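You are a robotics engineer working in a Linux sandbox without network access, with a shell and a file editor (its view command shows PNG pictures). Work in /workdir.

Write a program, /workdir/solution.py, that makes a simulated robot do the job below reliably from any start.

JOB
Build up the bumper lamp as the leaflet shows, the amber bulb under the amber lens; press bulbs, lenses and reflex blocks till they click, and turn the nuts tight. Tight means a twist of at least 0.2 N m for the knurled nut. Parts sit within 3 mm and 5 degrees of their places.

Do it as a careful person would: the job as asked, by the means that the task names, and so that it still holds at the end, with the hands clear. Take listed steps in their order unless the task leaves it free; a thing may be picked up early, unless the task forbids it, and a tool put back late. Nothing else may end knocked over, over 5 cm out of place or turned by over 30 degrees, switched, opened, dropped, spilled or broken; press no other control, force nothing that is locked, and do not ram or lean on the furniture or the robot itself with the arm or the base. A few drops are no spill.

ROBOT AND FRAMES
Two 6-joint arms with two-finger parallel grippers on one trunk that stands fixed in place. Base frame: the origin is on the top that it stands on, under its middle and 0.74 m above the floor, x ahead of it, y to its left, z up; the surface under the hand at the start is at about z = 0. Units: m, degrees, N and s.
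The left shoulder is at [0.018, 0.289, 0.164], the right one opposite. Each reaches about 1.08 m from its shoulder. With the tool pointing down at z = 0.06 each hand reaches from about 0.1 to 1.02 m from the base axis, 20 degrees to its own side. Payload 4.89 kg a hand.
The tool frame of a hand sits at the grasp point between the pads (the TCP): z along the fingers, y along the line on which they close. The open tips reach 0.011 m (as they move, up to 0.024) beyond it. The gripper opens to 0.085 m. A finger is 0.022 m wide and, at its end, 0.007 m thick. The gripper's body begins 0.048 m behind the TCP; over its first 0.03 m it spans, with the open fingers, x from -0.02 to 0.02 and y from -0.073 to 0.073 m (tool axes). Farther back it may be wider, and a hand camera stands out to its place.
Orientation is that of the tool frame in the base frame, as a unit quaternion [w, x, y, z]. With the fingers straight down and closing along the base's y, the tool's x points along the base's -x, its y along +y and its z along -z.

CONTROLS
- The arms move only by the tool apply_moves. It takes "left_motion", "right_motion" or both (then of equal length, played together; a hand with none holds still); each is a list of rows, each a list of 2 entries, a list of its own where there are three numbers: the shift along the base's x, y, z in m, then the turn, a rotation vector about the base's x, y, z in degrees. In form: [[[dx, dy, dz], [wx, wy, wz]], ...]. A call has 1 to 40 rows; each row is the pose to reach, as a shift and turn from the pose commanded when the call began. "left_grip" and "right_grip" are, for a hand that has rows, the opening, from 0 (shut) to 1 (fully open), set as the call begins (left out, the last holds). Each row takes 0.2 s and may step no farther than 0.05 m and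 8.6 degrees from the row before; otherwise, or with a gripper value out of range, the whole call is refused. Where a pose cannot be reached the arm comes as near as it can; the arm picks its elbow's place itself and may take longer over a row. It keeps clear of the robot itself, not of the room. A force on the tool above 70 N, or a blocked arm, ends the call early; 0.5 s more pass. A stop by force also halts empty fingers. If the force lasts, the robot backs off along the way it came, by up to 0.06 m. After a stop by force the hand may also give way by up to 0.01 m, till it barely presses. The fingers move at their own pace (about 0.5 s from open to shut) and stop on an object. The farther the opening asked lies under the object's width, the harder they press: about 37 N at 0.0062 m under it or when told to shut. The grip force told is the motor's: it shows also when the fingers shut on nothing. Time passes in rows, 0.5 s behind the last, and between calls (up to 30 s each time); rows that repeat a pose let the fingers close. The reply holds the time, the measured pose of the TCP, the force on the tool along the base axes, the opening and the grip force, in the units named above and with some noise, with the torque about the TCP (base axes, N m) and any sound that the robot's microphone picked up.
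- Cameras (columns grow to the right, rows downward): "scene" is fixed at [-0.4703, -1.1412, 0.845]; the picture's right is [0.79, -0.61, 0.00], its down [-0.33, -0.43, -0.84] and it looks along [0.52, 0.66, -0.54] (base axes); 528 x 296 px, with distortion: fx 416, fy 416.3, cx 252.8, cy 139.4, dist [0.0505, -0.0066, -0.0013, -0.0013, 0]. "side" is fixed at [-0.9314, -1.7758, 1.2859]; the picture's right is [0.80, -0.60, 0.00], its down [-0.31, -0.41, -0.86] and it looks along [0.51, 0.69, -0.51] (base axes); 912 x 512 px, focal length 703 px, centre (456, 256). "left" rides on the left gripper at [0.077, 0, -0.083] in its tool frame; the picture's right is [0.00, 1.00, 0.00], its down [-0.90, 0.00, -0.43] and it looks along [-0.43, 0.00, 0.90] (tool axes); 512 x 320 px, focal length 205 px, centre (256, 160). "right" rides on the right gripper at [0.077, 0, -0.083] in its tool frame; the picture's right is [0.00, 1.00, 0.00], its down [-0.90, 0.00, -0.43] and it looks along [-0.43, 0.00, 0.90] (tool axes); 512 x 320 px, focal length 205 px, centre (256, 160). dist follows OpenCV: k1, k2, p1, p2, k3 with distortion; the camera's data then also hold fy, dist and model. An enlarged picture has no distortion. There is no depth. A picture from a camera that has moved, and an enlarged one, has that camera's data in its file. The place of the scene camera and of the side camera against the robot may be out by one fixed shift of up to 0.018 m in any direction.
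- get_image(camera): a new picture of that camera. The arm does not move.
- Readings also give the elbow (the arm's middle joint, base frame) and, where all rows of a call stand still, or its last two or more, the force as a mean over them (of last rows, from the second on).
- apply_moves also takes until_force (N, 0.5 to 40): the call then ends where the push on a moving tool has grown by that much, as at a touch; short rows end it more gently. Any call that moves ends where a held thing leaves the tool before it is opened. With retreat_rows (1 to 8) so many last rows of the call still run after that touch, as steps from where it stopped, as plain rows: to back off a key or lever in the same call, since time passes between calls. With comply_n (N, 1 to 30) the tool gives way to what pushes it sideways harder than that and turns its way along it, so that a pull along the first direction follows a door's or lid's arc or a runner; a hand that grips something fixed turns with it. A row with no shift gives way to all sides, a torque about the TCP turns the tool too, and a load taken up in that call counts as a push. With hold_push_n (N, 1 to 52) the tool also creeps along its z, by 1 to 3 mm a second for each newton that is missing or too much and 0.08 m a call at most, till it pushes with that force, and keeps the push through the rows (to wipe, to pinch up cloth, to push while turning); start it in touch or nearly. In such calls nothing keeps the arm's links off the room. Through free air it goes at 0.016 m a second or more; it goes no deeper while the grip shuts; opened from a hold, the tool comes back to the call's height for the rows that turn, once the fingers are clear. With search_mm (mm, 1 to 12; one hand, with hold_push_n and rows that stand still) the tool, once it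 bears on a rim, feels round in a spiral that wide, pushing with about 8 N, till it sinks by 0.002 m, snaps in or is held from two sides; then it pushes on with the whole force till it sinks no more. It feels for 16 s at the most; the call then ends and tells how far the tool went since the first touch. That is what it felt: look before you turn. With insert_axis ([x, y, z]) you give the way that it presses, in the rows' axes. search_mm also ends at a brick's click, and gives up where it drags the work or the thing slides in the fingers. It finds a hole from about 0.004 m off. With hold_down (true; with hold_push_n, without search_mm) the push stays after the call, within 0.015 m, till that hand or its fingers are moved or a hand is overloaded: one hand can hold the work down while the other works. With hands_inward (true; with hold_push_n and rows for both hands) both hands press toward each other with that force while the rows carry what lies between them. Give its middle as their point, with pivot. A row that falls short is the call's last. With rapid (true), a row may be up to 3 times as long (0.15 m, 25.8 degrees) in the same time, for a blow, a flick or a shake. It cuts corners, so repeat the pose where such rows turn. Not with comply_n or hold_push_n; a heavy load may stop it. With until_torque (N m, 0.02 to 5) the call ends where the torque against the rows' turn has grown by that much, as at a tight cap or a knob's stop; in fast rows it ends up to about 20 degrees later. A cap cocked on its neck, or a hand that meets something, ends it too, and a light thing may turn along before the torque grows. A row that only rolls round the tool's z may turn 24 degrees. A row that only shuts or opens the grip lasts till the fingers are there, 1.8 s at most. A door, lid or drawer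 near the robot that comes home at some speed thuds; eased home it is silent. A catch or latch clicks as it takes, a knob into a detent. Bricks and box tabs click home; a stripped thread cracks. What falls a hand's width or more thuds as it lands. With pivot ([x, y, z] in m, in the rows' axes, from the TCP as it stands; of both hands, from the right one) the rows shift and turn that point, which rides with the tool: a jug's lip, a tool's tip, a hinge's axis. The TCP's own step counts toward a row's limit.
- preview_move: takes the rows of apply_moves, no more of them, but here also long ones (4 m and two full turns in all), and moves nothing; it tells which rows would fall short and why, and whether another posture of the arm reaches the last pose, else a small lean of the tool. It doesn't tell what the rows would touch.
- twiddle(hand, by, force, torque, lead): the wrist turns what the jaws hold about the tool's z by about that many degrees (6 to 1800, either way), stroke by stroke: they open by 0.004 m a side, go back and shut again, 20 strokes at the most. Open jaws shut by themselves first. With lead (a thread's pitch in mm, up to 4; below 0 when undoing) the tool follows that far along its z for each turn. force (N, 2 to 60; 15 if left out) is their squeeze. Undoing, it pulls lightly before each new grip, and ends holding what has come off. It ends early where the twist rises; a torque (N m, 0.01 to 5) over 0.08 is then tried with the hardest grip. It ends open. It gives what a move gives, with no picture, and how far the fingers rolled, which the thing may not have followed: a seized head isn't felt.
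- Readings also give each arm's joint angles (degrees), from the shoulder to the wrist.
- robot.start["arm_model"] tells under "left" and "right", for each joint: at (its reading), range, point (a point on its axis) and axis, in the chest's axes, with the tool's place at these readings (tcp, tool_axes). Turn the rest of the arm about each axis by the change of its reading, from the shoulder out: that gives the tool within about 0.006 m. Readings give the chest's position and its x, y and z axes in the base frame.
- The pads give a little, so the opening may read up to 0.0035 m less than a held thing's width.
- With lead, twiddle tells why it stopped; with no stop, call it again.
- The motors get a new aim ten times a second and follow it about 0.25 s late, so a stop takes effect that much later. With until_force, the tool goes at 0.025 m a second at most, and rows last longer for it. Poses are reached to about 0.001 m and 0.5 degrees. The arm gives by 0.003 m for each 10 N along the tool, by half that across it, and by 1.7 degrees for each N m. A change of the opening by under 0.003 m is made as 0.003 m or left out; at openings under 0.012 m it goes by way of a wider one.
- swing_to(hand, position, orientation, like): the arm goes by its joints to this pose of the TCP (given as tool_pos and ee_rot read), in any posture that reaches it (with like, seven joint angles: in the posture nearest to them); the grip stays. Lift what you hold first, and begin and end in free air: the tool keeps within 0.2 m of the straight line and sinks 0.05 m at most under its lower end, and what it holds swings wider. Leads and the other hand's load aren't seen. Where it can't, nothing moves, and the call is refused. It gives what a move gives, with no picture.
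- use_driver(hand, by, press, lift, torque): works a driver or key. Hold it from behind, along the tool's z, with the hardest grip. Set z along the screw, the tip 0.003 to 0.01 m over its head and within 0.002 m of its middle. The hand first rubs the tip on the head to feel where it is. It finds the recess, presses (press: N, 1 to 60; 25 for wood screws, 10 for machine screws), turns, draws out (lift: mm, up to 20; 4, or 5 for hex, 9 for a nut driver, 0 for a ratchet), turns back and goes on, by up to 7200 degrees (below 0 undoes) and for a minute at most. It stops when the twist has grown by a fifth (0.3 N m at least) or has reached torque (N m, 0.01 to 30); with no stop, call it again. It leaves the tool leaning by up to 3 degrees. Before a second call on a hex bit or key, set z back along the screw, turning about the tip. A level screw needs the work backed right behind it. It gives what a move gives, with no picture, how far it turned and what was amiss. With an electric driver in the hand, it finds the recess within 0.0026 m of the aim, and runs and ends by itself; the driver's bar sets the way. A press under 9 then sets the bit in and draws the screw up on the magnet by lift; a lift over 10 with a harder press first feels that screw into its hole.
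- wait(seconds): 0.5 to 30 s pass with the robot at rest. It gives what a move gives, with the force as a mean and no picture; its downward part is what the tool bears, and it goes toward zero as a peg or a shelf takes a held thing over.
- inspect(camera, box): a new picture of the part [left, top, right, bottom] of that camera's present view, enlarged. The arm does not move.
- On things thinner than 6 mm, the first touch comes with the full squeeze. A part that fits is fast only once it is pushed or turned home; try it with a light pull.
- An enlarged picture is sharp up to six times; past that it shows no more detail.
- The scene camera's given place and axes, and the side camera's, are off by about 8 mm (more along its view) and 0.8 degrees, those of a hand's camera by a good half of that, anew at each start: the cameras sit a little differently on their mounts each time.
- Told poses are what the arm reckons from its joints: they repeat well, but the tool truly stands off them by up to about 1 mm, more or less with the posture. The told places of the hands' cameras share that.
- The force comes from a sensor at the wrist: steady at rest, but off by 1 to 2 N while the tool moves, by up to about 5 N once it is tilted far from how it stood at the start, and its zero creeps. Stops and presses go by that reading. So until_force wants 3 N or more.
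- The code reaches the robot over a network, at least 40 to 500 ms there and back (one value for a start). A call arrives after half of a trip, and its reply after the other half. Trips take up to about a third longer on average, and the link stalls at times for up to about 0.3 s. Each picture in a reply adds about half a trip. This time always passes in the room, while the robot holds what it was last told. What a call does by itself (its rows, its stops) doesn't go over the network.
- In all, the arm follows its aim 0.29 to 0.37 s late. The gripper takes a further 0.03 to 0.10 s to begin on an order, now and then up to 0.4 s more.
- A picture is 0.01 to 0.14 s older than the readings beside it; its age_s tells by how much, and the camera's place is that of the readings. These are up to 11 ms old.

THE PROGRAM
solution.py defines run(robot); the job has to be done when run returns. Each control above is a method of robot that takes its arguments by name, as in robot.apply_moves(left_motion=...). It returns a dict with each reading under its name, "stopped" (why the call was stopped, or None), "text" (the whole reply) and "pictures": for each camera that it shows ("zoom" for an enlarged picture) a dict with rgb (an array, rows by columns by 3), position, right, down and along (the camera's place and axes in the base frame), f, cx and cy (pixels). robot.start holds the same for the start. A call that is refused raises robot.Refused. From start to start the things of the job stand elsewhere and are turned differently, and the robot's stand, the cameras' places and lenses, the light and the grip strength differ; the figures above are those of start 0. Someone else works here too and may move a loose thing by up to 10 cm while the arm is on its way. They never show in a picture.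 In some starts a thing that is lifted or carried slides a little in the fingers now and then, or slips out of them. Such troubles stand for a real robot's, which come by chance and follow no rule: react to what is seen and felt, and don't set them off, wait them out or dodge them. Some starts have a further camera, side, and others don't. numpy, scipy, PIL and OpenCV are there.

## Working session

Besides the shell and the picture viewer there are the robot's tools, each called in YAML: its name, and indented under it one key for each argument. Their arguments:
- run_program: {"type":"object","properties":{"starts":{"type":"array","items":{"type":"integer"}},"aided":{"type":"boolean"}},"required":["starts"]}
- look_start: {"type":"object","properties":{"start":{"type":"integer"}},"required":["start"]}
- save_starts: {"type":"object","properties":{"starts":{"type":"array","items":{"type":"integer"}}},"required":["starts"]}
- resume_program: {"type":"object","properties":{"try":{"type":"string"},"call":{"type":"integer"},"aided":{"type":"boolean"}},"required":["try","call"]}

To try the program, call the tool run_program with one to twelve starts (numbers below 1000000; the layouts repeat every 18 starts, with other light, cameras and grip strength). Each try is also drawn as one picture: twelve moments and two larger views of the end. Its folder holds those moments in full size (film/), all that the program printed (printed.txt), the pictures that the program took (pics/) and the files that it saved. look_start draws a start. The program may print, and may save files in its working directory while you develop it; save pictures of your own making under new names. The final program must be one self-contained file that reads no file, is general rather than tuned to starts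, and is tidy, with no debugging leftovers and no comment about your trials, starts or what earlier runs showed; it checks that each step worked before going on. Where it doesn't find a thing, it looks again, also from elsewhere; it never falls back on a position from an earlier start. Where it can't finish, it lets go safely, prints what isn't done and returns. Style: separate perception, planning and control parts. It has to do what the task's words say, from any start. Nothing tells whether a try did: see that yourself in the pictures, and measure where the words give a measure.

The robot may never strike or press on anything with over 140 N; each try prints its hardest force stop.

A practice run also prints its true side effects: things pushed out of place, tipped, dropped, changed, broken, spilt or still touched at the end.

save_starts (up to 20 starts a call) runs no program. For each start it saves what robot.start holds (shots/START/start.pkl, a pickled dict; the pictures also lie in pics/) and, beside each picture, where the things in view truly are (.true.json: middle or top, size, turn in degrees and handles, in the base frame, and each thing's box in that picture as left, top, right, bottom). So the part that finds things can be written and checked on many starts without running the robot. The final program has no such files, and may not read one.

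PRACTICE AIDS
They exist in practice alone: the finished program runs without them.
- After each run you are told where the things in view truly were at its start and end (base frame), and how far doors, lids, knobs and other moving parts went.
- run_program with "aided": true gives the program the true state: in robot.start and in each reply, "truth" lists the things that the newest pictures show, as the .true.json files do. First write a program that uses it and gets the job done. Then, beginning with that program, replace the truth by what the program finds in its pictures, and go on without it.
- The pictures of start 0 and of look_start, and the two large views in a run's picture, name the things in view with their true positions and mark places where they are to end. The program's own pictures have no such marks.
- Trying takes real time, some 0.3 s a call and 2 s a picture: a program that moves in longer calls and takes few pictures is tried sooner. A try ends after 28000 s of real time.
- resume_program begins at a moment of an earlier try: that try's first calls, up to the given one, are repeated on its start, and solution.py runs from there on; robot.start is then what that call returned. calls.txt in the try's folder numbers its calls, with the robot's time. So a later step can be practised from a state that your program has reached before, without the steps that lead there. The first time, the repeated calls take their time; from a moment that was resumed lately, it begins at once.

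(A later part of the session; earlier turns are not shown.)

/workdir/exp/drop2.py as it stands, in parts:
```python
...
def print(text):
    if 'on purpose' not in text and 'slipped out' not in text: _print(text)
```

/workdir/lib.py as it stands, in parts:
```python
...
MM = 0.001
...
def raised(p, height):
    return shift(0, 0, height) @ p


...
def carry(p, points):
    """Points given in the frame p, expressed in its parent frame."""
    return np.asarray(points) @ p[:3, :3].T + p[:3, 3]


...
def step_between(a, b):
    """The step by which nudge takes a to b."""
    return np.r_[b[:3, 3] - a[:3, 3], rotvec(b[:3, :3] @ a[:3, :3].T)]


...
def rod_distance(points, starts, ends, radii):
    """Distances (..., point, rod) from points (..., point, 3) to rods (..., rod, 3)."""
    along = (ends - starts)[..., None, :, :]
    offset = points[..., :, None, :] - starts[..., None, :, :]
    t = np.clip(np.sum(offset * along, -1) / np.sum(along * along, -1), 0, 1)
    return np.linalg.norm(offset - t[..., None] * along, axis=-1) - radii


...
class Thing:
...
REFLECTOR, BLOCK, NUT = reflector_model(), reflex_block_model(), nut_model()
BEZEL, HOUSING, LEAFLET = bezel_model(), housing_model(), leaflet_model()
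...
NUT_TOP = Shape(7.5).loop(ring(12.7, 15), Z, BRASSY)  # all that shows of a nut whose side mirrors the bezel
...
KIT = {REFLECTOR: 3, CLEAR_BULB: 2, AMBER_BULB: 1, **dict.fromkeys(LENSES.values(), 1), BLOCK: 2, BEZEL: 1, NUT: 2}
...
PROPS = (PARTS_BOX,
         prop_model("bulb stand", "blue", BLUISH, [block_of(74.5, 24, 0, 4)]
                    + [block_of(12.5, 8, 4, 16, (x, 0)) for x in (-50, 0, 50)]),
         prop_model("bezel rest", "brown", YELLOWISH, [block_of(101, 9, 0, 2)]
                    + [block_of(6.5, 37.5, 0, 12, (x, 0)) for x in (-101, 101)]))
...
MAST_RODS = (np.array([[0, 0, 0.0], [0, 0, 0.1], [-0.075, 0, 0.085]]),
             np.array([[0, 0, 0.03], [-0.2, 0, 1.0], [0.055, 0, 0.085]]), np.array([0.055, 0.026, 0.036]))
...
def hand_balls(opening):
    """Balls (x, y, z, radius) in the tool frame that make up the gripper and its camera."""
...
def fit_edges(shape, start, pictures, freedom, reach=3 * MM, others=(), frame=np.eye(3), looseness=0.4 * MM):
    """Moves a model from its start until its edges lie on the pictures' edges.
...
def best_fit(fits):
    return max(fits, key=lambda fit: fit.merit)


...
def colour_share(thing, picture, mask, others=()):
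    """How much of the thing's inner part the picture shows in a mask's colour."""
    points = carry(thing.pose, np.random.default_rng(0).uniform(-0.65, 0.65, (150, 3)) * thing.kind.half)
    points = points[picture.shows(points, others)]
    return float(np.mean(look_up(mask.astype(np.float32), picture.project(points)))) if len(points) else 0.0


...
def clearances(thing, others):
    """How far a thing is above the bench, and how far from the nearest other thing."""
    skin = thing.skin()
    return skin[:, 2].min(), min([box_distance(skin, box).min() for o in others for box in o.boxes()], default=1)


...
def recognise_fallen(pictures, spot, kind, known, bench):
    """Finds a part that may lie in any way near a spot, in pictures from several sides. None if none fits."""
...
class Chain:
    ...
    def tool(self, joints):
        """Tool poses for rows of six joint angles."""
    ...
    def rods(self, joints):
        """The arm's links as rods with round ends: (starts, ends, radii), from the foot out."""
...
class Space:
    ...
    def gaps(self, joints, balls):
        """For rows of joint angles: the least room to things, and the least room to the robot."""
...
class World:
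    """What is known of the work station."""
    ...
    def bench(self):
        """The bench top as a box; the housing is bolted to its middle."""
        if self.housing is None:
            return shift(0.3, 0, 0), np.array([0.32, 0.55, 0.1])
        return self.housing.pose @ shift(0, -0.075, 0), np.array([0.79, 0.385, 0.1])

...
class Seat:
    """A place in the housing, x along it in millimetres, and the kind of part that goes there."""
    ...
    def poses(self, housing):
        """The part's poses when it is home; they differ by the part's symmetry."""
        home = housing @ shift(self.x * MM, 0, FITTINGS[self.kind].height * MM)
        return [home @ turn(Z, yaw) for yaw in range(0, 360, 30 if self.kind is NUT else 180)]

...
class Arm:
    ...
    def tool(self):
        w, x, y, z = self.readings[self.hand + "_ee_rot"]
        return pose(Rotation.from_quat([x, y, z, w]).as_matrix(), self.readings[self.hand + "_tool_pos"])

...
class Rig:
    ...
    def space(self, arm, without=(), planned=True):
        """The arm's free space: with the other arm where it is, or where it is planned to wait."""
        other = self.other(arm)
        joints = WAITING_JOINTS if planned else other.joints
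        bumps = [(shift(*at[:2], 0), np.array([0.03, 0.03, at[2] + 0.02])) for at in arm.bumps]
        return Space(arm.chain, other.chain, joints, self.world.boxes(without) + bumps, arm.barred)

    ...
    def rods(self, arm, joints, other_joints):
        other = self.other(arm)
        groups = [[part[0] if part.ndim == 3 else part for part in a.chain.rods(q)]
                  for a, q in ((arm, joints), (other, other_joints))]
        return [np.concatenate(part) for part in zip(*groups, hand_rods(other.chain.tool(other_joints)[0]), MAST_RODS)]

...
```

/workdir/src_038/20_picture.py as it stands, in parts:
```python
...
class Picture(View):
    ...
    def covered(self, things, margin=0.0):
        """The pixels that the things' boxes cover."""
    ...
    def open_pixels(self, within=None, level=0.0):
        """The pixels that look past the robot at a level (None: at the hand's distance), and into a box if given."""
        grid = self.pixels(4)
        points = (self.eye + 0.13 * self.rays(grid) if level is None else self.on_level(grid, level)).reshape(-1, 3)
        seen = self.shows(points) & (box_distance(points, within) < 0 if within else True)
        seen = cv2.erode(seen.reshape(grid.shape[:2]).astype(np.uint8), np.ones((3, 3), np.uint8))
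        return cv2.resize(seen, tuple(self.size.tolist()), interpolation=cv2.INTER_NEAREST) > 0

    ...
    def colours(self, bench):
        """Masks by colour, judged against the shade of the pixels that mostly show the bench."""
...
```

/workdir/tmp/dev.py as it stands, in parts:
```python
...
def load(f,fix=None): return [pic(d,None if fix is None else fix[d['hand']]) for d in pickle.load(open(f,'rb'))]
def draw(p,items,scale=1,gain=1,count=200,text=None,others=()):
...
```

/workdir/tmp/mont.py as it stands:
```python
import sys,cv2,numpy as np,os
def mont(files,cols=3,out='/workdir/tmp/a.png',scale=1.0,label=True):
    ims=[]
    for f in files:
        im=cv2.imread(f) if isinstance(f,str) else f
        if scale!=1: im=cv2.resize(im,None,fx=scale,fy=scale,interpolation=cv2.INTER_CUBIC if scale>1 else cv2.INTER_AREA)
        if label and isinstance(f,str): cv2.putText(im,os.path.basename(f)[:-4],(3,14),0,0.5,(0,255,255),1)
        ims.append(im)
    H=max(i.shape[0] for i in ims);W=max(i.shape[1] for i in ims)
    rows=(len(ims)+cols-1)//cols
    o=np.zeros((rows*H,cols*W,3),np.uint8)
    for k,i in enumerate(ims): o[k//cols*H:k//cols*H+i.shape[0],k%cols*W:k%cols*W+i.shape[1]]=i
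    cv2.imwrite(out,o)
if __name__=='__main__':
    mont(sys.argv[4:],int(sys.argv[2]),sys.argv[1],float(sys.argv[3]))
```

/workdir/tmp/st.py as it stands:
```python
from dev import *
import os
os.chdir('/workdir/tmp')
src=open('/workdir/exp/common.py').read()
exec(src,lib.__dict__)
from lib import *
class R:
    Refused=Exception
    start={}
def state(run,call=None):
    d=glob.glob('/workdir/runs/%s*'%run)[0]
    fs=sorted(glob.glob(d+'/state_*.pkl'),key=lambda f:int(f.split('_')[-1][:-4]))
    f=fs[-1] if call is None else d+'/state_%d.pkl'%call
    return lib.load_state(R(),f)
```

```bash
cd /workdir && grep -A1 "^#7\(19\|2[0-9]\) " runs/038_start611/replies.txt | sed 's/left_tool_pos.*right_tool_pos/ RT/' | cut -c1-1100; cat src/40_kin.py src/45_space.py src/15_hand.py
```

```text
#719 apply_moves {'right_motion': 2}
   time_s: 1884.8 |  RT: [0.0854, -0.1414, 0.0773] | right_ee_rot: [-0.016, 0.923, 0.038, 0.382] | right_force: [1.7, 3.1, 0.0] | right_ft_torque: [-0.36, 0.22, -0.26] | right_opening: 0.0429 | right_finger_force: 22.4 | right_joint angles: [92.4, -2.3, 0.0, 153.7, 153.8, 134.9, -93.3] | right_elbow: [0.0541, -0.4371, 0.589] | right joints allow a turn about the tool's z of: [260.0, -80.0] | chest position: [-0.0, 0.0003, 0.1641] | chest axes: [[1.0, 0.0, 0.0], [0.0, 1.0, 0.0], [0.0, 0.0, 1.0]]
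#720 apply_moves {'right_motion': 23}
   time_s: 1893.5 |  RT: [0.056, -0.1449, 0.0845] | right_ee_rot: [0.33, -0.245, 0.906, -0.1] | right_force: [1.4, 2.9, 0.3] | right_ft_torque: [-0.36, 0.23, -0.21] | right_opening: 0.0429 | right_finger_force: 22.1 | right_joint angles: [95.3, -6.7, 0.0, 148.2, 135.5, 130.0, 67.3] | right_elbow: [0.058, -0.47, 0.5862] | right joints allow a turn about the tool's z of: [100.0, -240.0] | chest position: [-0.0, 0.0003, 0.1641] | chest axes: [[1.0, 0.0, 0.0], [0.0, 1.0, 0.0], [0.0, 0.0, 1.0]]
#721 apply_moves {'right_motion': 5}
   time_s: 1895.3 |  RT: [0.0838, -0.14, 0.0781] | right_ee_rot: [0.384, -0.002, 0.924, 0.001] | right_force: [1.3, 3.1, -0.5] | right_ft_torque: [-0.38, 0.14, -0.28] | right_opening: 0.0429 | right_finger_force: 21.9 | right_joint angles: [92.7, -2.3, 0.0, 151.1, 146.2, 135.0, 93.6] | right_elbow: [0.054, -0.4379, 0.5891] | right joints allow a turn about the tool's z of: [80.0, -260.0] | chest position: [-0.0, 0.0003, 0.1641] | chest axes: [[1.0, 0.0, 0.0], [0.0, 1.0, 0.0], [0.0, 0.0, 1.0]]
#722 inspect {'camera': 'right', 'box': [182, 137, 329, 229]}
#723 apply_moves {'right_motion': 3}
   time_s: 1897.3 |  RT: [0.0758, -0.1401, 0.0659] | right_ee_rot: [0.523, 0.005, 0.853, -0.001] | right_force: [1.7, 3.7, 0.7] | right_ft_torque: [-0.31, 0.26, -0.41] | right_opening: 0.0429 | right_finger_force: 22.1 | right_joint angles: [102.5, 11.3, 0.0, 147.2, 134.7, 150.3, 117.1] | right_elbow: [0.035, -0.3398, 0.5809] | right joints allow a turn about the tool's z of: [50.0, -290.0] | chest position: [-0.0, 0.0003, 0.1641] | chest axes: [[1.0, 0.0, 0.0], [0.0, 1.0, 0.0], [0.0, 0.0, 1.0]]
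#724 apply_moves {'right_motion': 7, 'until_force': 4}
   time_s: 1899.4 |  RT: [0.074, -0.1404, 0.0383] | right_ee_rot: [0.513, -0.003, 0.859, 0.001] | right_force: [2.7, 3.5, -1.0] | right_ft_torque: [-0.31, 0.1, -0.43] | right_opening: 0.0429 | right_finger_force: 22.4 | right_joint angles: [102.5, 17.2, 0.0, 148.6, 144.5, 149.4, 114.3] | right_elbow: [0.0259, -0.299, 0.5699] | right joints allow a turn about the tool's z of: [50.0, -290.0] | chest position: [-0.0, 0.0002, 0.1641] | chest axes: [[1.0, 0.0, 0.0001], [0.0, 1.0, 0.0005], [-0.0001, -0.0005, 1.0]] | stopped in row 7 (right hand): the force on the tool changed by as much as was asked; the commanded pose now lies on the row's line, as far along as the tool got
#725 apply_moves {'right_motion': 2}
   time_s: 1900.1 |  RT: [0.0742, -0.14, 0.0377] | right_ee_rot: [0.514, -0.009, 0.858, -0.001] | right_force: [1.1, 4.0, -0.1] | right_ft_torque: [-0.35, 0.14, -0.45] | right_opening: 0.0429 | right_finger_force: 22.2 | right_joint angles: [102.5, 17.6, 0.0, 148.7, 145.2, 149.5, 113.4] | right_elbow: [0.0251, -0.296, 0.5691] | right joints allow a turn about the tool's z of: [60.0, -290.0] | chest position: [-0.0, 0.0003, 0.1641] | chest axes: [[1.0, 0.0, 0.0], [0.0, 1.0, -0.0002], [0.0, 0.0002, 1.0]] | stops so far: 1, the hardest at 70 N | stopped in row 1 (right hand): the force on the tool passed its limit at 70 N (the readings are from after the stop); the commanded pose is now the measured one
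#726 apply_moves {'right_motion': 1}
   time_s: 1901.6 |  RT: [0.0739, -0.1395, 0.0389] | right_ee_rot: [0.513, -0.006, 0.858, -0.003] | right_force: [0.5, 4.1, -1.2] | right_ft_torque: [-0.37, 0.14, -0.46] | right_opening: 0.0429 | right_finger_force: 22.2 | right_joint angles: [102.4, 17.2, 0.0, 148.4, 144.0, 149.3, 114.0] | right_elbow: [0.026, -0.299, 0.57] | right joints allow a turn about the tool's z of: [60.0, -290.0] | chest position: [-0.0, 0.0004, 0.1641] | chest axes: [[1.0, -0.0001, 0.0], [0.0001, 1.0, -0.0007], [0.0, 0.0007, 1.0]] | stops so far: 2, the hardest at 79 N | stopped in row 1 (right hand): the force on the tool passed its limit at 79 N (the readings are from after the stop); the commanded pose is now the measured one
#727 apply_moves {'right_motion': 9, 'until_force': 4}
   time_s: 1908.4 |  RT: [0.0715, -0.1395, 0.039] | right_ee_rot: [0.499, -0.008, 0.866, 0.006] | right_force: [1.6, 5.6, 2.9] | right_ft_torque: [-0.41, 0.32, -0.6] | right_opening: 0.0429 | right_finger_force: 22.4 | right_joint angles: [102.4, 16.3, 0.0, 149.2, 146.9, 148.0, 111.7] | right_elbow: [0.0281, -0.305, 0.572] | right joints allow a turn about the tool's z of: [60.0, -290.0] | chest position: [-0.0, 0.0001, 0.1641] | chest axes: [[1.0, 0.0001, 0.0001], [-0.0001, 1.0, 0.0011], [-0.0001, -0.0011, 1.0]] | stops so far: 2, the hardest at 79 N | stopped in row 3 (right hand): the force on the tool changed by as much as was asked; the commanded pose now lies on the row's line, as far along as the tool got
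#728 apply_moves {'right_motion': 1, 'right_grip': 0.6494117647058822}
   time_s: 1911.3 |  RT: [0.0734, -0.1386, 0.0371] | right_ee_rot: [0.505, -0.007, 0.863, 0.0] | right_force: [1.7, 4.6, 0.0] | right_mean force: [1.79, 4.46, 0.05] | right_ft_torque: [-0.39, 0.16, -0.51] | right_opening: 0.0551 | right_finger_force: 0.2 | right_joint angles: [102.2, 17.2, 0.0, 148.7, 146.1, 148.6, 112.5] | right_elbow: [0.027, -0.299, 0.5699] | right joints allow a turn about the tool's z of: [60.0, -290.0] | chest position: [-0.0, 0.0003, 0.1641] | chest axes: [[1.0, 0.0, 0.0], [0.0, 1.0, 0.0], [0.0, 0.0, 1.0]] | stops so far: 2, the hardest at 79 N
#729 apply_moves {'right_motion': 2}
   time_s: 1912.4 |  RT: [0.0746, -0.1407, 0.086] | right_ee_rot: [0.51, -0.006, 0.86, 0.001] | right_force: [1.8, 4.1, -0.2] | right_ft_torque: [-0.34, 0.14, -0.47] | right_opening: 0.0551 | right_finger_force: 0.1 | right_joint angles: [102.3, 5.8, 0.0, 147.4, 132.8, 149.2, 113.2] | right_elbow: [0.044, -0.3801, 0.5869] | right joints allow a turn about the tool's z of: [60.0, -290.0] | chest position: [-0.0, 0.0003, 0.1641] | chest axes: [[1.0, 0.0, 0.0], [0.0, 1.0, 0.0], [0.0, 0.0, 1.0]] | stops so far: 2, the hardest at 79 N


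# ======================================================================================
# Planning: the arms and what is in their way
# ======================================================================================

class Chain:
    """Kinematics of one arm. The right arm is the mirror image of the left one."""

    SHOULDER_SIDE, ELBOW_SIDE, WRIST_SIDE = 0.138, 0.007, 0.134
    UPPER, FORE, WRIST, TOOL = 0.425, 0.392, 0.1, 0.242

    def __init__(self, model, chest):
        self.base = np.add(model["point"][0], chest)
        self.mirror = np.array([1.0, np.sign(self.base[1]), 1.0])
        self.low, self.high = np.delete(np.array(model["range"]), 2, axis=0).T

    def _frames(self, joints):
        q = np.radians(np.atleast_2d(joints)).T[:, :, None]
        ahead = np.cos(q[0]) * X - np.sin(q[0]) * Y
        side = np.sin(q[0]) * X + np.cos(q[0]) * Y
        elbow = self.UPPER * (ahead * np.sin(q[1]) + Z * np.cos(q[1]))
        wrist = elbow + self.FORE * (ahead * np.sin(q[1] + q[2]) + Z * np.cos(q[1] + q[2]))
        pitch = q[1] + q[2] - q[3]
        link = ahead * np.cos(pitch) - Z * np.sin(pitch)
        z = -(Z * np.cos(pitch) + ahead * np.sin(pitch)) * np.sin(q[4]) - side * np.cos(q[4])
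        x = -link * np.cos(q[5]) + np.cross(z, link) * np.sin(q[5])
        centre = wrist - self.WRIST_SIDE * side + self.WRIST * link
        return side, elbow, wrist, link, centre, x, z

    def tool(self, joints):
        """Tool poses for rows of six joint angles."""
        *_, centre, x, z = self._frames(joints)
        out = np.tile(np.eye(4), (len(x), 1, 1))
        out[:, :3, 0], out[:, :3, 2] = x * self.mirror, z * self.mirror
        out[:, :3, 1] = np.cross(out[:, :3, 2], out[:, :3, 0])
        out[:, :3, 3] = (centre + self.TOOL * z) * self.mirror + self.base
        return out

    def joints(self, tools, spare=1.5):
        """Joint angles (elbow up, wrist not flipped) for tool poses; NaN where they are not that far within range."""
        tools = np.reshape(tools, (-1, 4, 4))
        x, z = tools[:, :3, 0] * self.mirror, tools[:, :3, 2] * self.mirror
        centre = (tools[:, :3, 3] - self.base) * self.mirror - self.TOOL * z

        def dot(a, b):
            return np.sum(a * b, axis=1)

        with np.errstate(invalid="ignore"):
            out = np.sqrt(centre[:, 0] ** 2 + centre[:, 1] ** 2 - self.WRIST_SIDE ** 2)
            q1 = -np.arctan2(centre[:, 1], centre[:, 0]) - np.arctan2(self.WRIST_SIDE, out)
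            ahead = np.cos(q1)[:, None] * X - np.sin(q1)[:, None] * Y
            side = np.sin(q1)[:, None] * X + np.cos(q1)[:, None] * Y
            q5 = np.arccos(-dot(z, side))
            pitch = np.arctan2(-dot(z, ahead), -z[:, 2])
            link = ahead * np.cos(pitch)[:, None] - Z * np.sin(pitch)[:, None]
            q6 = np.arctan2(dot(x, np.cross(z, link)), -dot(x, link))
            u, v = out - self.WRIST * np.cos(pitch), centre[:, 2] + self.WRIST * np.sin(pitch)
            q3 = np.arccos((u * u + v * v - self.UPPER ** 2 - self.FORE ** 2) / (2 * self.UPPER * self.FORE))
            q2 = np.arctan2(u, v) - np.arctan2(self.FORE * np.sin(q3), self.UPPER + self.FORE * np.cos(q3))
            q = np.degrees(np.c_[q1, q2, q3, q2 + q3 - pitch, q5, q6])
            fine = np.all((q > self.low + spare) & (q < self.high - spare), axis=1)
            fine &= (q[:, 2] > 14 + spare) & (np.abs(q[:, 4] - 90) < 74 - spare) & (out > 0.04 + 0.0025 * spare)
        q[~fine] = np.nan
        return q

    def rods(self, joints):
        """The arm's links as rods with round ends: (starts, ends, radii), from the foot out."""
        side, elbow, wrist, link, centre, _, z = self._frames(joints)
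        hub, bend = np.zeros_like(side), wrist - self.WRIST_SIDE * side
        rods = [(hub - 0.15 * Z, hub - 0.14 * Z, 0.078),
                (hub - 0.12 * Z, hub + 0.025 * Z, 0.064),
                (hub, hub - 0.16 * side, 0.064),
                (hub - self.SHOULDER_SIDE * side, elbow - self.SHOULDER_SIDE * side, 0.056),
                (elbow - 0.02 * side, elbow - 0.16 * side, 0.062),
                (elbow - self.ELBOW_SIDE * side, wrist - self.ELBOW_SIDE * side, 0.044),
                (wrist + 0.015 * side, bend, 0.044),
                (bend - 0.02 * link, centre, 0.044),
                (centre - 0.02 * z, centre + 0.08 * z, 0.044)]
        starts, ends, radii = zip(*rods)
        return (np.stack(starts, 1) * self.mirror + self.base,
                np.stack(ends, 1) * self.mirror + self.base, np.array(radii))


FREE_GAP = 0.012


class Space:
    """Where one arm may go while the other stands still."""

    def __init__(self, chain, other_chain, other_joints, boxes, barred):
        self.chain, self.boxes, self.barred = chain, list(boxes), barred
        starts, ends, radii = other_chain.rods(other_joints)
        hand = hand_rods(other_chain.tool(other_joints)[0])
        self.rods = (np.r_[starts[0], hand[0], MAST_RODS[0]], np.r_[ends[0], hand[1], MAST_RODS[1]],
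                     np.r_[radii + 0.02, hand[2] + 0.03, MAST_RODS[2] + 0.008])

    def gaps(self, joints, balls):
        """For rows of joint angles: the least room to things, and the least room to the robot."""
        joints = np.atleast_2d(joints)
        tools = self.chain.tool(joints)
        hand = np.einsum("nij,bj->nbi", tools[:, :3, :3], balls[:, :3]) + tools[:, None, :3, 3]
        starts, ends, radii = self.chain.rods(joints)
        counts = (0, 0, 3, 8, 3, 8, 4, 3, 3)
        link = np.repeat(np.arange(len(counts)), counts)
        t = np.concatenate([np.linspace(0, 1, n) for n in counts])[:, None]
        points = np.concatenate([hand, starts[:, link] * (1 - t) + ends[:, link] * t], axis=1)
        size = np.r_[balls[:, 3], radii[link]]
        padded = size + np.r_[np.zeros(len(balls)), np.full(len(link), 0.012)]

        lowest = points[..., 2] - padded
        things = lowest.min(axis=1)
        for box in self.boxes:
            reach = np.abs(box[0][:3, :3]) @ box[1]
            near = lowest < box[0][2, 3] + reach[2] + 0.04
            for axis in (0, 1):
                near &= np.abs(points[..., axis] - box[0][axis, 3]) < reach[axis] + padded + 0.04
            rows, cols = np.nonzero(near)
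            np.minimum.at(things, rows, box_distance(points[rows, cols], box) - padded[cols])

        robot = (rod_distance(points, *self.rods).min(axis=2) - size).min(axis=1)
        far_end = np.r_[np.ones(len(balls), bool), link >= 7]
        own = rod_distance(points[:, far_end], starts[:, :4], ends[:, :4], radii[:4]).min(axis=2)
        fore = rod_distance(hand, starts[:, 5:6], ends[:, 5:6], radii[5:6])[..., 0] - balls[:, 3]
        own = np.minimum((own - size[far_end]).min(axis=1), fore.min(axis=1))
        return things, np.minimum(robot, own - 0.026)

    def room(self, tools, balls):
        """Like gaps, for tool poses; far below zero where the arm cannot reach them."""
        joints = self.chain.joints(tools, spare=4.0)
        fine = ~np.isnan(joints[:, 0])
        for posture in self.barred:
            fine &= ~np.all(np.abs(joints - posture) < [2, 2, 2, 2, 2, 50], axis=1)
        things, robot = np.full((2, len(joints)), -1.0)
        if fine.any():
            things[fine], robot[fine] = self.gaps(joints[fine], balls)
        return things, robot

    def route(self, start, goal, balls, trail):
        """Joint angles to pass on a free way from start to goal, or None. The arm came to the start by the trail."""
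        things, robot = self.gaps([start, goal], balls)
        need = np.minimum(FREE_GAP, things - 0.002), np.minimum(0.01, robot - 0.003)
        ends = self.chain.tool([start, goal])[:, :3, 3]

        def free(a, b):
            way = joint_line(a, b)
            for some in (way[3::6], way):
                away = np.linalg.norm(self.chain.tool(some)[:, None, :3, 3] - ends, axis=2)
                for gap, least, full in zip(self.gaps(some, balls), need, (FREE_GAP, 0.01)):
                    if np.any(gap < np.minimum(full, (least + 0.1 * away).min(axis=1))):
                        return False
            return True

        def above(joints, height):
            return self.chain.joints(raised(self.chain.tool(joints)[0], height))[0]

        if free(start, goal):
            return [start, goal]
        for up, down in sorted(itertools.product((0, 0.04, 0.09, 0.16), repeat=2), key=sum)[1:]:
            way = [start, above(start, up), above(goal, down), goal]
            if not np.isnan(way).any() and all(free(a, b) for a, b in zip(way, way[1:])):
                return way
        ways_back = [[start]]
        for joints in trail[:-12:-1]:
            if self.gaps(joint_line(ways_back[-1][-1], joints), balls)[0].min() < min(0.003, need[0][0]):
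                break
            ways_back.append(ways_back[-1] + [joints])
        return self._searched_route([ways_back, [[goal]]], free)

    def _searched_route(self, trees, free):
        """Grows a tree of free moves from each end until the two meet."""
        chance, waists = np.random.default_rng(0), [tree[0][0][0] for tree in trees]
        low = np.maximum(self.chain.low + 5, [min(waists) - 25, -35, 50, 30, 45, -170])
        high = np.minimum(self.chain.high - 5, [max(waists) + 25, 45, 145, 150, 135, 170])

        def nearest(tree, joints):
            return min(tree, key=lambda way: np.sum(np.abs(way[-1] - joints) * [3, 3, 3, 1, 1, 0.3]))

        for k in range(900):
            way = nearest(trees[k % 2], sample := chance.uniform(low, high))
            joints = way[-1] + (sample - way[-1]) * chance.uniform(0.3, 1, 6) * chance.uniform(0.2, 1)
            if self.chain.tool(joints)[0, 2, 2] > -0.4 or not free(way[-1], joints):
                continue
            trees[k % 2].append(way + [joints])
            rest = nearest(trees[1 - k % 2], joints)
            if free(joints, rest[-1]):
                way = way + [joints] + rest[::-1]
                return shortened(way if k % 2 == 0 else way[::-1], free)
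        return None


def joint_line(a, b):
    """Joint angles in small steps from a to b."""
    return np.linspace(a, b, int(np.max(np.abs(b - a) / [1.2, 1.2, 1.5, 3, 3, 5])) + 4)


def shortened(way, free):
    out, here = [way[0]], 0
    while here < len(way) - 1:
        here = next(k for k in range(len(way) - 1, here, -1) if k == here + 1 or free(way[here], way[k]))
        out.append(way[here])
    return out


# ======================================================================================
# Models of the hand, its camera and the mast between the arms
# ======================================================================================

FULL_OPENING = 0.085
PAD_HALF_WIDTH = 0.011
WIDE_SIZE = np.array([512, 320])
CAMERA_MOUNT = pose(Rotation.from_euler("xyz", [-25.5, 0, 90], degrees=True).as_matrix(), [0.0768, 0, -0.0836])
MAST_RODS = (np.array([[0, 0, 0.0], [0, 0, 0.1], [-0.075, 0, 0.085]]),
             np.array([[0, 0, 0.03], [-0.2, 0, 1.0], [0.055, 0, 0.085]]), np.array([0.055, 0.026, 0.036]))


def fingertip(opening):
    """How far the fingertips stand beyond the TCP; the fingers swing on links as they close."""
    return np.sqrt(0.0575 ** 2 - (opening / 2 - 0.0055) ** 2) - 0.033


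def hand_balls(opening):
    """Balls (x, y, z, radius) in the tool frame that make up the gripper and its camera."""
    tip, half = fingertip(opening), opening / 2
    balls = []
    for side in (-1, 1):
        for x, back in itertools.product((-0.0075, 0, 0.0075), np.linspace(0.0035, 0.036, 6)):
            balls.append([x, side * (half + 0.0037), tip - back, 0.0037])
        knuckle = np.array([half + 0.008, tip - 0.044])
        corner = np.array([half + 0.026, tip - 0.050])
        driver = np.array([0.063, -0.068 - 0.24 * opening])
        for a, b, x in ((knuckle, np.array([0.013, -0.077]), 0.012), (corner, driver, 0.007)):
            for t, s in itertools.product(np.linspace(0, 1, 4), (-1, 1)):
                y, z = a + t * (b - a)
                balls.append([s * x, side * y, z, 0.0085])
    balls += [[0, y, z, 0.021] for y in (-0.02, 0, 0.02) for z in (-0.069, -0.09)]
    balls += [[0, 0, z, 0.04] for z in (-0.12, -0.145)]
    balls += [[0.084, 0, -0.1, 0.021], [0.06, 0, -0.113, 0.012]]
    balls += [[-0.044, y, z, 0.017] for y in (-0.008, 0.008) for z in (-0.096, -0.112)]
    return np.array(balls)


@functools.cache
def finger_solids(opening):
    """The gripper as convex pieces in the tool frame, for an opening in millimetres."""
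    tip, half, hand = fingertip(opening * MM) / MM, opening / 2, Shape()
    for side in (-1, 1):
        hand.solid(corners([11, 3.8, 20], [0, side * (half + 3.8), tip - 20]))
        hand.solid(np.r_[corners([19.5, 9, 7], [0, side * (half + 6), tip - 46]),
                         corners([14, 8, 8], [0, side * (half + 26), tip - 50]),
                         corners([19.5, 30, 8], [0, side * 36, -85])])
    return hand.solid(corners([20, 40, 30], [0, 0, -78])).solids


def hand_rods(tool):
    """A generous outline of a gripper, for the other arm to avoid."""
    starts = carry(tool, [[0, 0, -0.14], [0, -0.05, -0.05], [0, -0.035, 0], [-0.04, 0, -0.1]])
    ends = carry(tool, [[0, 0, -0.07], [0, 0.05, -0.05], [0, 0.035, 0], [0.085, 0, -0.1]])
    return starts, ends, np.array([0.042, 0.035, 0.028, 0.028])
```

```bash
cd /workdir && cat > tmp/t55.py <<'E'
from st import *
rig=state('038_start611')
arm=rig.arms[1]
for q in ([92.7,-2.3,151.1,146.2,135.0,93.6],[102.5,11.3,147.2,134.7,150.3,117.1],[102.5,17.2,148.6,144.5,149.4,114.3]):
    q=np.array(q); sp=rig.space(arm); balls=hand_balls(0.043)
    print(sp.gaps(q,balls))
    T=arm.chain.tool(q)[0]; P=carry(T,balls[:,:3]); k=np.argmin(P[:,2]-balls[:,3]); print('lowest ball',balls[k]*1000,P[k]*1000)
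    d=rod_distance(P,*MAST_RODS)-balls[:,3:]; print('mast',d.min()*1000)
    s,e,r=arm.chain.rods(q); print((s[0]*1000).round(),(e[0]*1000).round())
    d=rod_distance(P,s[0,:6],e[0,:6],r[:6])-balls[:,3:]; print('own',d.min(axis=0)*1000)
E
cd tmp; python3 t55.py; cd ..; grep -A1 "^#87[5-9] \|^#88[01]" runs/038_start606/replies.txt | sed 's/left_tool_pos.*right_tool_pos/ RT/' | cut -c1-900;  grep -n "#8[678][0-9] " runs/038_start606/log.txt | cut -c1-230
```

```text
(array([0.06]), array([0.02]))
lowest ball [ 7.5  25.2  18.73  3.7 ] [  91.87 -114.91   59.41]
mast 43.65516959964307
[[  60. -420.   14.]
 [  60. -420.   44.]
 [  60. -420.  164.]
 [ -78. -426.  164.]
 [  41. -438.  589.]
 [  54. -437.  589.]
 [  66. -233.  253.]
 [ -82. -260.  254.]
 [-101. -140.  263.]] [[  60. -420.   24.]
 [  60. -420.  189.]
 [-100. -427.  164.]
 [ -77. -443.  589.]
 [ -99. -444.  589.]
 [  44. -234.  253.]
 [ -83. -240.  253.]
 [ -87. -140.  249.]
 [ -31. -140.  192.]]
own [154.52 145.6  146.53 183.12 404.62  47.32]
(array([0.02]), array([-0.01]))
lowest ball [  84.    0. -100.   21.] [ -51.26 -138.26   36.54]
mast 32.167917424521036
[[  60. -420.   14.]
 [  60. -420.   44.]
 [  60. -420.  164.]
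 [ -75. -450.  164.]
 [  22. -343.  581.]
 [  35. -340.  581.]
 [  26. -195.  216.]
 [-116. -245.  224.]
 [-158. -138.  185.]] [[  60. -420.   24.]
 [  60. -420.  189.]
 [ -96. -454.  164.]
 [ -93. -368.  581.]
 [-114. -373.  581.]
 [   4. -200.  216.]
 [-120. -227.  216.]
 [-140. -138.  176.]
 [ -68. -138.  140.]]
own [149.04 151.13 158.12 202.75 389.46  19.27]
(array([-0.01]), array([-0.]))
lowest ball [  84.    0. -100.   21.] [ -53.83 -140.71   12.45]
mast 23.451567309738117
[[  60. -420.   14.]
 [  60. -420.   44.]
 [  60. -420.  164.]
 [ -75. -450.  164.]
 [  13. -301.  570.]
 [  26. -299.  570.]
 [  27. -200.  190.]
 [-115. -250.  197.]
 [-157. -141.  163.]] [[  60. -420.   24.]
 [  60. -420.  189.]
 [ -96. -454.  164.]
 [-102. -327.  570.]
 [-123. -332.  570.]
 [   5. -205.  190.]
 [-119. -232.  190.]
 [-139. -141.  154.]
 [ -69. -141.  116.]]
own [142.19 149.97 164.5  208.22 386.48  21.27]
#875 apply_moves {'right_motion': 16}
   time_s: 2181.8 |  RT: [0.2977, -0.241, 0.0761] | right_ee_rot: [0.0, -0.253, 0.967, -0.002] | right_force: [0.0, 0.2, -0.7] | right_ft_torque: [-0.03, 0.02, -0.01] | right_opening: 0.0257 | right_finger_force: 23.0 | right_joint angles: [10.4, -18.9, 0.0, 148.1, 129.3, 90.2, -18.9] | right_elbow: [-0.077, -0.438, 0.5659] | right joints allow a turn about the tool's z of: [190.0, -150.0] | chest position: [0.0, 0.0002, 0.1641] | chest axes: [[1.0, 0.0, 0.0], [0.0, 1.0, 0.0], [0.0, 0.0, 1.0]]
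#876 inspect {'camera': 'right', 'box': [160, 148, 343, 262]}
#877 apply_moves {'right_motion': 1}
   time_s: 2183.5 |  RT: [0.2979, -0.2405, 0.0613] | right_ee_rot: [0.001, -0.252, 0.968, 0.002] | right_force: [0.2, -0.8, -0.3] | right_ft_torque: [0.12, 0.05, -0.02] | right_opening: 0.0257 | right_finger_force: 23.0 | right_joint angles: [10.1, -16.5, 0.0, 149.7, 133.3, 89.7, -19.1] | right_elbow: [-0.0601, -0.4338, 0.5718] | right joints allow a turn about the tool's z of: [190.0, -150.0] | chest position: [0.0, 0.0002, 0.1641] | chest axes: [[1.0, 0.0, 0.0], [0.0, 1.0, 0.0], [0.0, 0.0, 1.0]]
#878 apply_moves {'right_motion': 7, 'until_force': 4}
   time_s: 2185.7 |  RT: [0.2975, -0.2404, 0.0298] | right_ee_rot: [-0.001, -0.256, 0.967, -0.002] | right_force: [0.2, -0.7, 0.2] | right_ft_torque: [0.1, 0.05, 0.0] | right_opening: 0.0257 | right_finger_force: 22.7 | right_joint angles: [10.5, -9.7, 0.0, 152.2, 142.4, 90.2, -19.2] | right_elbow: [-0.012, -0.4261, 0.5831] | right joints allow a turn about the tool's z of: [190.0, -150.0] | chest position: [0.0, 0.0002, 0.1641] | chest axes: [[1.0, 0.0, 0.0], [0.0, 1.0, 0.0], [0.0, 0.0, 1.0]]
#879 apply_moves {'right_motion': 7, 'until_force': 4}
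   time_s: 2187.6 |  RT: [0.2982, -0.2405, 0.024] | right_ee_rot: [-0.001, -0.255, 0.967, 0.0] | right_force: [-0.3, -0.7, 2.3] | right_ft_torque: [0.1, 0.11, -0.01] | right_opening: 0.0257 | right_finger_force: 22.3 | right_joint angles: [10.3, -8.4, 0.0, 152.7, 144.2, 90.0, -19.3] | right_elbow: [-0.002, -0.424, 0.5839] | right joints allow a turn about the tool's z of: [190.0, -150.0] | chest position: [0.0, 0.0002, 0.1641] | chest axes: [[1.0, 0.0, 0.0], [0.0, 1.0, 0.0], [0.0, 0.0, 1.0]] | stops so far: 1, the hardest at 99 N | stopped in row 6 (right hand): the force on the tool passed its limit at 99 N (the readings are from after the stop); the commanded pose is now the measured one
#880 apply_moves {'right_motion': 1, 'right_grip': 0.4411764705882352}
   time_s: 2188.8 |  RT: [0.2981, -0.2404, 0.0239] | right_ee_rot: [-0.001, -0.255, 0.967, 0.0] | right_force: [0.6, -0.6, 0.2] | right_mean force: [0.65, -0.67, 0.45] | right_ft_torque: [0.06, 0.11, -0.02] | right_opening: 0.0378 | right_finger_force: 0.0 | right_joint angles: [10.3, -8.4, 0.0, 152.7, 144.3, 90.0, -19.3] | right_elbow: [-0.002, -0.424, 0.5839] | right joints allow a turn about the tool's z of: [190.0, -150.0] | chest position: [0.0, 0.0002, 0.1641] | chest axes: [[1.0, 0.0, 0.0], [0.0, 1.0, 0.0], [0.0, 0.0, 1.0]] | stops so far: 1, the hardest at 99 N
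#881 apply_moves {'right_motion': 2}
   time_s: 2190.0 |  RT: [0.2978, -0.2407, 0.0745] | right_ee_rot: [0.0, -0.255, 0.967, 0.0] | right_force: [0.1, -0.3, -0.9] | right_ft_torque: [0.04, 0.03, -0.01] | right_opening: 0.0378 | right_finger_force: 0.0 | right_joint angles: [10.3, -18.6, 0.0, 148.3, 129.7, 90.0, -19.3] | right_elbow: [-0.0747, -0.437, 0.567] | right joints allow a turn about the tool's z of: [190.0, -150.0] | chest position: [0.0, 0.0002, 0.1641] | chest axes: [[1.0, 0.0, 0.0], [0.0, 1.0, 0.0], [0.0, 0.0, 1.0]] | stops so far: 1, the hardest at 99 N
489:2717 #861 in hand 0.4708 0.6375 [-6.2 0.2 0.8 -0.0 0.0 -0.0]
490:2720 #864 pushed [0.1 -0.2 10.2 0.1 -0.4 -0.1] [0 -0.4 0.6]
491:2722 #865 pushed [0.2 -0.1 10.2 0.0 -0.3 0.1] [0.5 -0.6 0.9]
492:2730 #866 searched [-1.9 -2.0 10.1 -0.2 -0.9 -0.4]
493:2732 #868 in hand 0.4596 0.6375 [-6.4 0.2 1.0 -0.0 0.0 0.0]
494:2736 #871 pushed [-0.2 0.1 10.1 0.3 0.2 0.1] [0.1 -0.3 0.3]
495:2738 #872 pushed [-0.1 0.2 10.1 0.3 0.2 0.1] [0 -0.1 0.7]
496:2752 #873 searched [-1.7 -2.7 10.8 0.4 -0.7 -0.6]
497:2753 #874 TROUBLE the nut would not go into its seat
498:2762 #874 leg nut (right False 9.925 0.006 [-2.2 1.5 19.2 46.6 173.9 0.0] [300.0 -240.0 7.5 -0.0 0.0 59.4])
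499:2772 #876 in hand 0.9343 0.6042 [0.3 -0.3 -5.4 -0.0 -0.0 0.0]
500:2777 #879 set down [0.5 0.1 2.7 -0.0 0.1 0.2]
501:2782 #881 leg nut (right True 0.8559 0.006 [-0.0 0.0 20.0 46.6 173.9 -0.0] [249.1 -98.8 56.0 -0.1 0.3 -59.9])
502:2784 #883 refit nut 0.8868 1 [0.7 0.5 0.3 -0.0 0.0 -0.8]
503:2786 #885 down False [0.0 0.4 0.2 -0.0 0.1 0.0]
504:2787 #886 shut 0.0257 0.0255
505:2788 #887 leg nut (right True 0.2218 0.006 [-0.0 0.0 20.0 46.6 173.9 -0.0] [249.1 -98.8 56.0 -0.1 0.3 -59.9])
506:2793 #889 in hand 0.6279 0.6208 [0.2 0.2 -0.6 -0.0 -0.0 0.0]
```

```bash
cd /workdir && grep -n "" runs/038_start606/log.txt | grep -A30 "DROP nut" | head -60 | cut -c1-200; cat > tmp/t56.py <<'E'
from dev import *
K={k.name:k for k in list(KIT)+[BEZEL,HOUSING,LEAFLET]+list(PROPS)}
ps=load('/workdir/runs/038_start606/kept.pkl')
sel=[p for p in ps if p.name=='spot' and np.linalg.norm(p.extra['spot'][:2]-[0.249,-0.1])<0.02 and p.extra['sought']=='nut']
ims=[]
for p in sel:
    known=[Thing(K[n],a) for n,a in p.extra['known']]
    home=Seat(NUT,-150).poses(known[0].pose)[0]
    f=best_fit([fit_edges(NUT_TOP,raised(home,h),[p],[0.0015,0.0015,0.002,3,3,3],3*MM,known) for h in (0.003,0.007)])
    print(p.extra['call'],f.score,f.seen,step_between(home,f.pose)*U)
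    ims.append(draw(p,[(NUT_TOP,f.pose)]))
mont(ims[:6],3)
E
cd tmp; python3 t56.py
```

```text
381:2119 #644 DROP nut 6 6 [249.6 -100.1 91.4 0.1 0.5 29.8]
382:2119 #645 TROUBLE let go on purpose
383:2120 #647 TROUBLE the nut slipped out of the fingers
384:2135 #656 changes ([0.408 -0.032 0.012] [0.384 0.068 0.012] [0.376 0.12 0.01302] [0.34 0.008 0.012] [0.336 0.068 0.012] [0.34 -0.028 0.012] [0.344 -0.06 0.012] [0.244 -0.1 0.05345] [0.344 -0.096 0
385:2137 #658 spot [0.408 -0.032 0.012] None
386:2137 #658 cross 1 None
387:2140 #660 spot [0.408 -0.032 0.012] None
388:2140 #660 cross 2 None
389:2144 #663 spot [0.408 -0.032 0.012] None
390:2145 #663 cross 3 None
391:2179 #663 fallen None
392:2185 #664 spot [0.384 0.068 0.012] None
393:2185 #664 cross 1 None
394:2187 #666 spot [0.384 0.068 0.012] None
395:2187 #666 cross 2 None
396:2190 #668 spot [0.384 0.068 0.012] None
397:2190 #668 cross 3 None
398:2213 #668 fallen None
399:2219 #670 spot [0.376 0.12 0.01302] None
400:2219 #670 cross 1 None
401:2221 #672 spot [0.376 0.12 0.01302] None
402:2221 #672 cross 2 None
403:2225 #675 spot [0.376 0.12 0.01302] None
404:2226 #675 cross 3 None
405:2245 #675 fallen None
406:2252 #677 spot [0.2494 -0.1003 0.06676] None
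407:2252 #677 cross 1 None
408:2254 #679 spot [0.2494 -0.1003 0.06676] None
409:2254 #679 cross 2 None
410:2259 #682 spot [0.2494 -0.1003 0.06676] None
411:2259 #682 cross 3 None
677 0.5403684085310616 1.0 [-0.3   0.56  5.65  1.68  2.86 -0.01]
679 0.5713309899553128 1.0 [-0.39  0.89  2.51  0.87 -1.43  0.07]
682 0.5095198233207218 1.0 [-0.27 -1.2   2.88  0.72 -0.67 -0.02]
```

View /workdir/tmp/a.png

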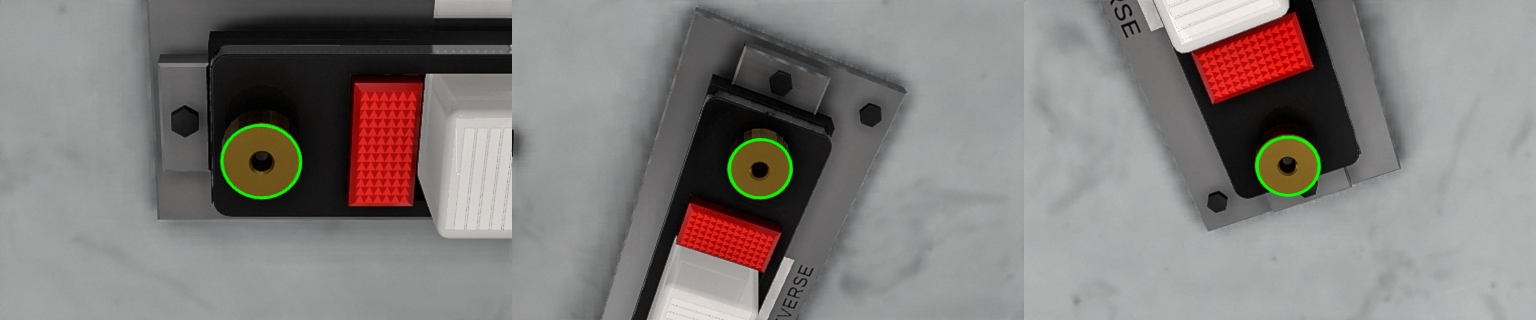

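```bash
cd /workdir && sed -n 412,416p runs/038_start606/log.txt | cut -c1-200; cat > tmp/t56.py <<'E'
from dev import *
K={k.name:k for k in list(KIT)+[BEZEL,HOUSING,LEAFLET]+list(PROPS)}
ps=load('/workdir/runs/038_start606/kept.pkl')
sel=[p for p in ps if p.name=='spot' and np.linalg.norm(p.extra['spot'][:2]-[0.249,-0.1])<0.02 and p.extra['sought']=='nut'][:3]
known=[Thing(K[n],a) for n,a in sel[0].extra['known']]
w=World(); w.things=known; w.housing=known[0]
home=Seat(NUT,-150).poses(known[0].pose)[0]
for sh in (NUT.shape,NUT_TOP):
    f=fit_edges(sh,raised(home,0.006),sel,[0.003]*3+[10]*3,2.5*MM,known); print(f.score,f.seen,step_between(home,f.pose)*U)
th=Thing(NUT,f.pose)
print([colour_share(th,p,p.colours(p.open_pixels(w.bench())&~p.covered(known))['brass'],known) for p in sel], clearances(th,known))
r=recognise_fallen(sel,sel[0].extra['spot'],NUT,known,w.bench()); print(r and (r.likeness,r.seen,step_between(home,r.thing.pose)*U))
E
cd tmp; python3 t56.py; cat ../src/20_picture.py | sed -n 60,137p
```

```text
2288 #682 fallen None
2315 #697 changes ([0.404 -0.028 0.012] [0.384 0.064 0.012] [0.376 0.124 0.01302] [0.336 0.068 0.012] [0.344 -0.064 0.012] [0.34 -0.032 0.012] [0.244 -0.1 0.05345] [0.392 0.164 0.012])
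2344 #720 spot [0.392 -0.012 0.012] None
2345 #721 spot [0.424 -0.04 0.012] None
2348 #723 spot [0.572 0.248 0.012] None
0.37564016973942016 1.0 [ 0.15  0.52  5.03  6.49 -0.41 -0.79]
0.5484935866606413 1.0 [-0.2   0.28  5.29  3.85  1.97 -0.47]
[0.8694823980331421, 0.8420138955116272, 0.9216359853744507] (np.float64(0.04591101075284878), np.float64(0.004648813628029056))
None
        counts = (np.linalg.norm(ends - starts, axis=1) / radii * 1.5).astype(int) + 2
        beads = np.concatenate([np.linspace(*rod) for rod in zip(starts, ends, counts)]) - self.eye
        ahead = beads @ self.pose[:3, 2] > 0
        beads, radii = beads[ahead], np.repeat(radii, counts)[ahead]
        length, along = np.sum(sights * sights, axis=1)[:, None], sights @ beads.T
        t = np.clip(along / length, 0, 1)
        return np.all(np.sum(beads * beads, axis=1) - 2 * t * along + t * t * length > radii ** 2, axis=1)


class Picture(View):
    """A picture from a hand's camera. The camera's told place is corrected by the fix."""

    def __init__(self, data, fix, hand, tool, opening, rods):
        axes = Rotation.from_matrix(np.c_[data["right"], data["down"], data["along"]]).as_matrix()
        self.told = pose(axes, data["position"])
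        super().__init__(self.told @ fix, data["f"], tool, opening, rods)
        self.hand, self.rgb = hand, np.asarray(data["rgb"])
        self.size, self.centre = np.array(self.rgb.shape[1::-1]), np.array([data["cx"], data["cy"]]) - 0.5
        self.smooth = cv2.GaussianBlur(self.rgb.astype(np.float32), (0, 0), 0.8)

    def pixels(self, stride=1):
        return np.stack(np.meshgrid(*(np.arange(stride // 2, n, stride) for n in self.size)), axis=-1)

    def covered(self, things, margin=0.0):
        """The pixels that the things' boxes cover."""
        mask = np.zeros(self.rgb.shape[:2], np.uint8)
        for thing in things:
            for at, half in thing.boxes():
                points = carry(at, corners(half + margin))
                if np.any((points - self.eye) @ self.pose[:3, 2] > 0.01):
                    hull = cv2.convexHull(self.project(points).clip(-2e4, 2e4).round().astype(np.int32))
                    cv2.fillConvexPoly(mask, hull, 1)
        return mask > 0

    def open_pixels(self, within=None, level=0.0):
        """The pixels that look past the robot at a level (None: at the hand's distance), and into a box if given."""
        grid = self.pixels(4)
        points = (self.eye + 0.13 * self.rays(grid) if level is None else self.on_level(grid, level)).reshape(-1, 3)
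        seen = self.shows(points) & (box_distance(points, within) < 0 if within else True)
        seen = cv2.erode(seen.reshape(grid.shape[:2]).astype(np.uint8), np.ones((3, 3), np.uint8))
        return cv2.resize(seen, tuple(self.size.tolist()), interpolation=cv2.INTER_NEAREST) > 0

    def changes(self, before):
        """The pixels that differ from an earlier picture from the same place."""
        old = look_up(before.smooth, before.project(self.on_level(self.pixels(), 0.01)), cv2.BORDER_REPLICATE)
        old *= np.median((self.smooth + 1) / (old + 1), axis=(0, 1))
        near = np.ones((3, 3), np.uint8)
        beyond = np.maximum(self.smooth - cv2.dilate(old, near), cv2.erode(old, near) - self.smooth)
        return np.max(beyond / (old + 30), axis=2) > 0.11

    def colours(self, bench):
        """Masks by colour, judged against the shade of the pixels that mostly show the bench."""
        u, v = np.moveaxis(self.pixels() / 256 - [1, 0.6], -1, 0).astype(np.float32)
        terms, light = np.stack([np.ones_like(u), u, v, u * u, u * v, v * v], axis=-1), np.log(self.smooth + 2)
        picked = bench[::4, ::4] if bench[::4, ::4].sum() > 100 else np.ones_like(bench[::4, ::4])
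        some_terms, some_light = terms[::4, ::4][picked], light[::4, ::4][picked]
        miss = some_light - np.percentile(some_light, 55, axis=0)
        for width in (0.2, 0.12, 0.08):
            plain = np.abs(miss).max(axis=1) <= max(width, np.percentile(np.abs(miss).max(axis=1), 10))
            rows = some_terms[plain]
            shade = np.linalg.solve(rows.T @ rows + np.diag([0, 3, 3, 10, 10, 10]), rows.T @ some_light[plain])
            miss = some_light - some_terms @ shade
        hue, strength, value = cv2.split(cv2.cvtColor(np.exp(light - terms @ shade).astype(np.float32),
                                                      cv2.COLOR_RGB2HSV))
        plain, strong = strength < 0.25, (strength > 0.5) & (value > 0.18)
        glaring = self.smooth[..., 0] > 240  # the picture cuts off what is brighter
        bright = value > np.where(glaring, 1.1, 1.17)
        return {"red": strong & ((hue < 10) | (hue > 345)),
                "amber": strong & (hue > 14) & (hue < np.where(bright, 52, 33)) & (value > 0.7),
                "brass": strong & (hue > 35) & (hue < 52) & ~bright,
                "brown": ~plain & (strength < 0.6) & (hue > 25) & (hue < 36),
                "blue": strong & (hue > 195) & (hue < 235),
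                "white": plain & bright,
                "pale": plain & (value > 0.6),
                "grey": plain & ((value < 0.7) | (value > 1.25)),
                "dark": plain & (value < 0.7),
                "black": (strength < 0.4) & (value < 0.42),
                "odd": (strength > 0.35) | (value < 0.62) | (value > np.where(glaring, 1.13, 1.22))}
```

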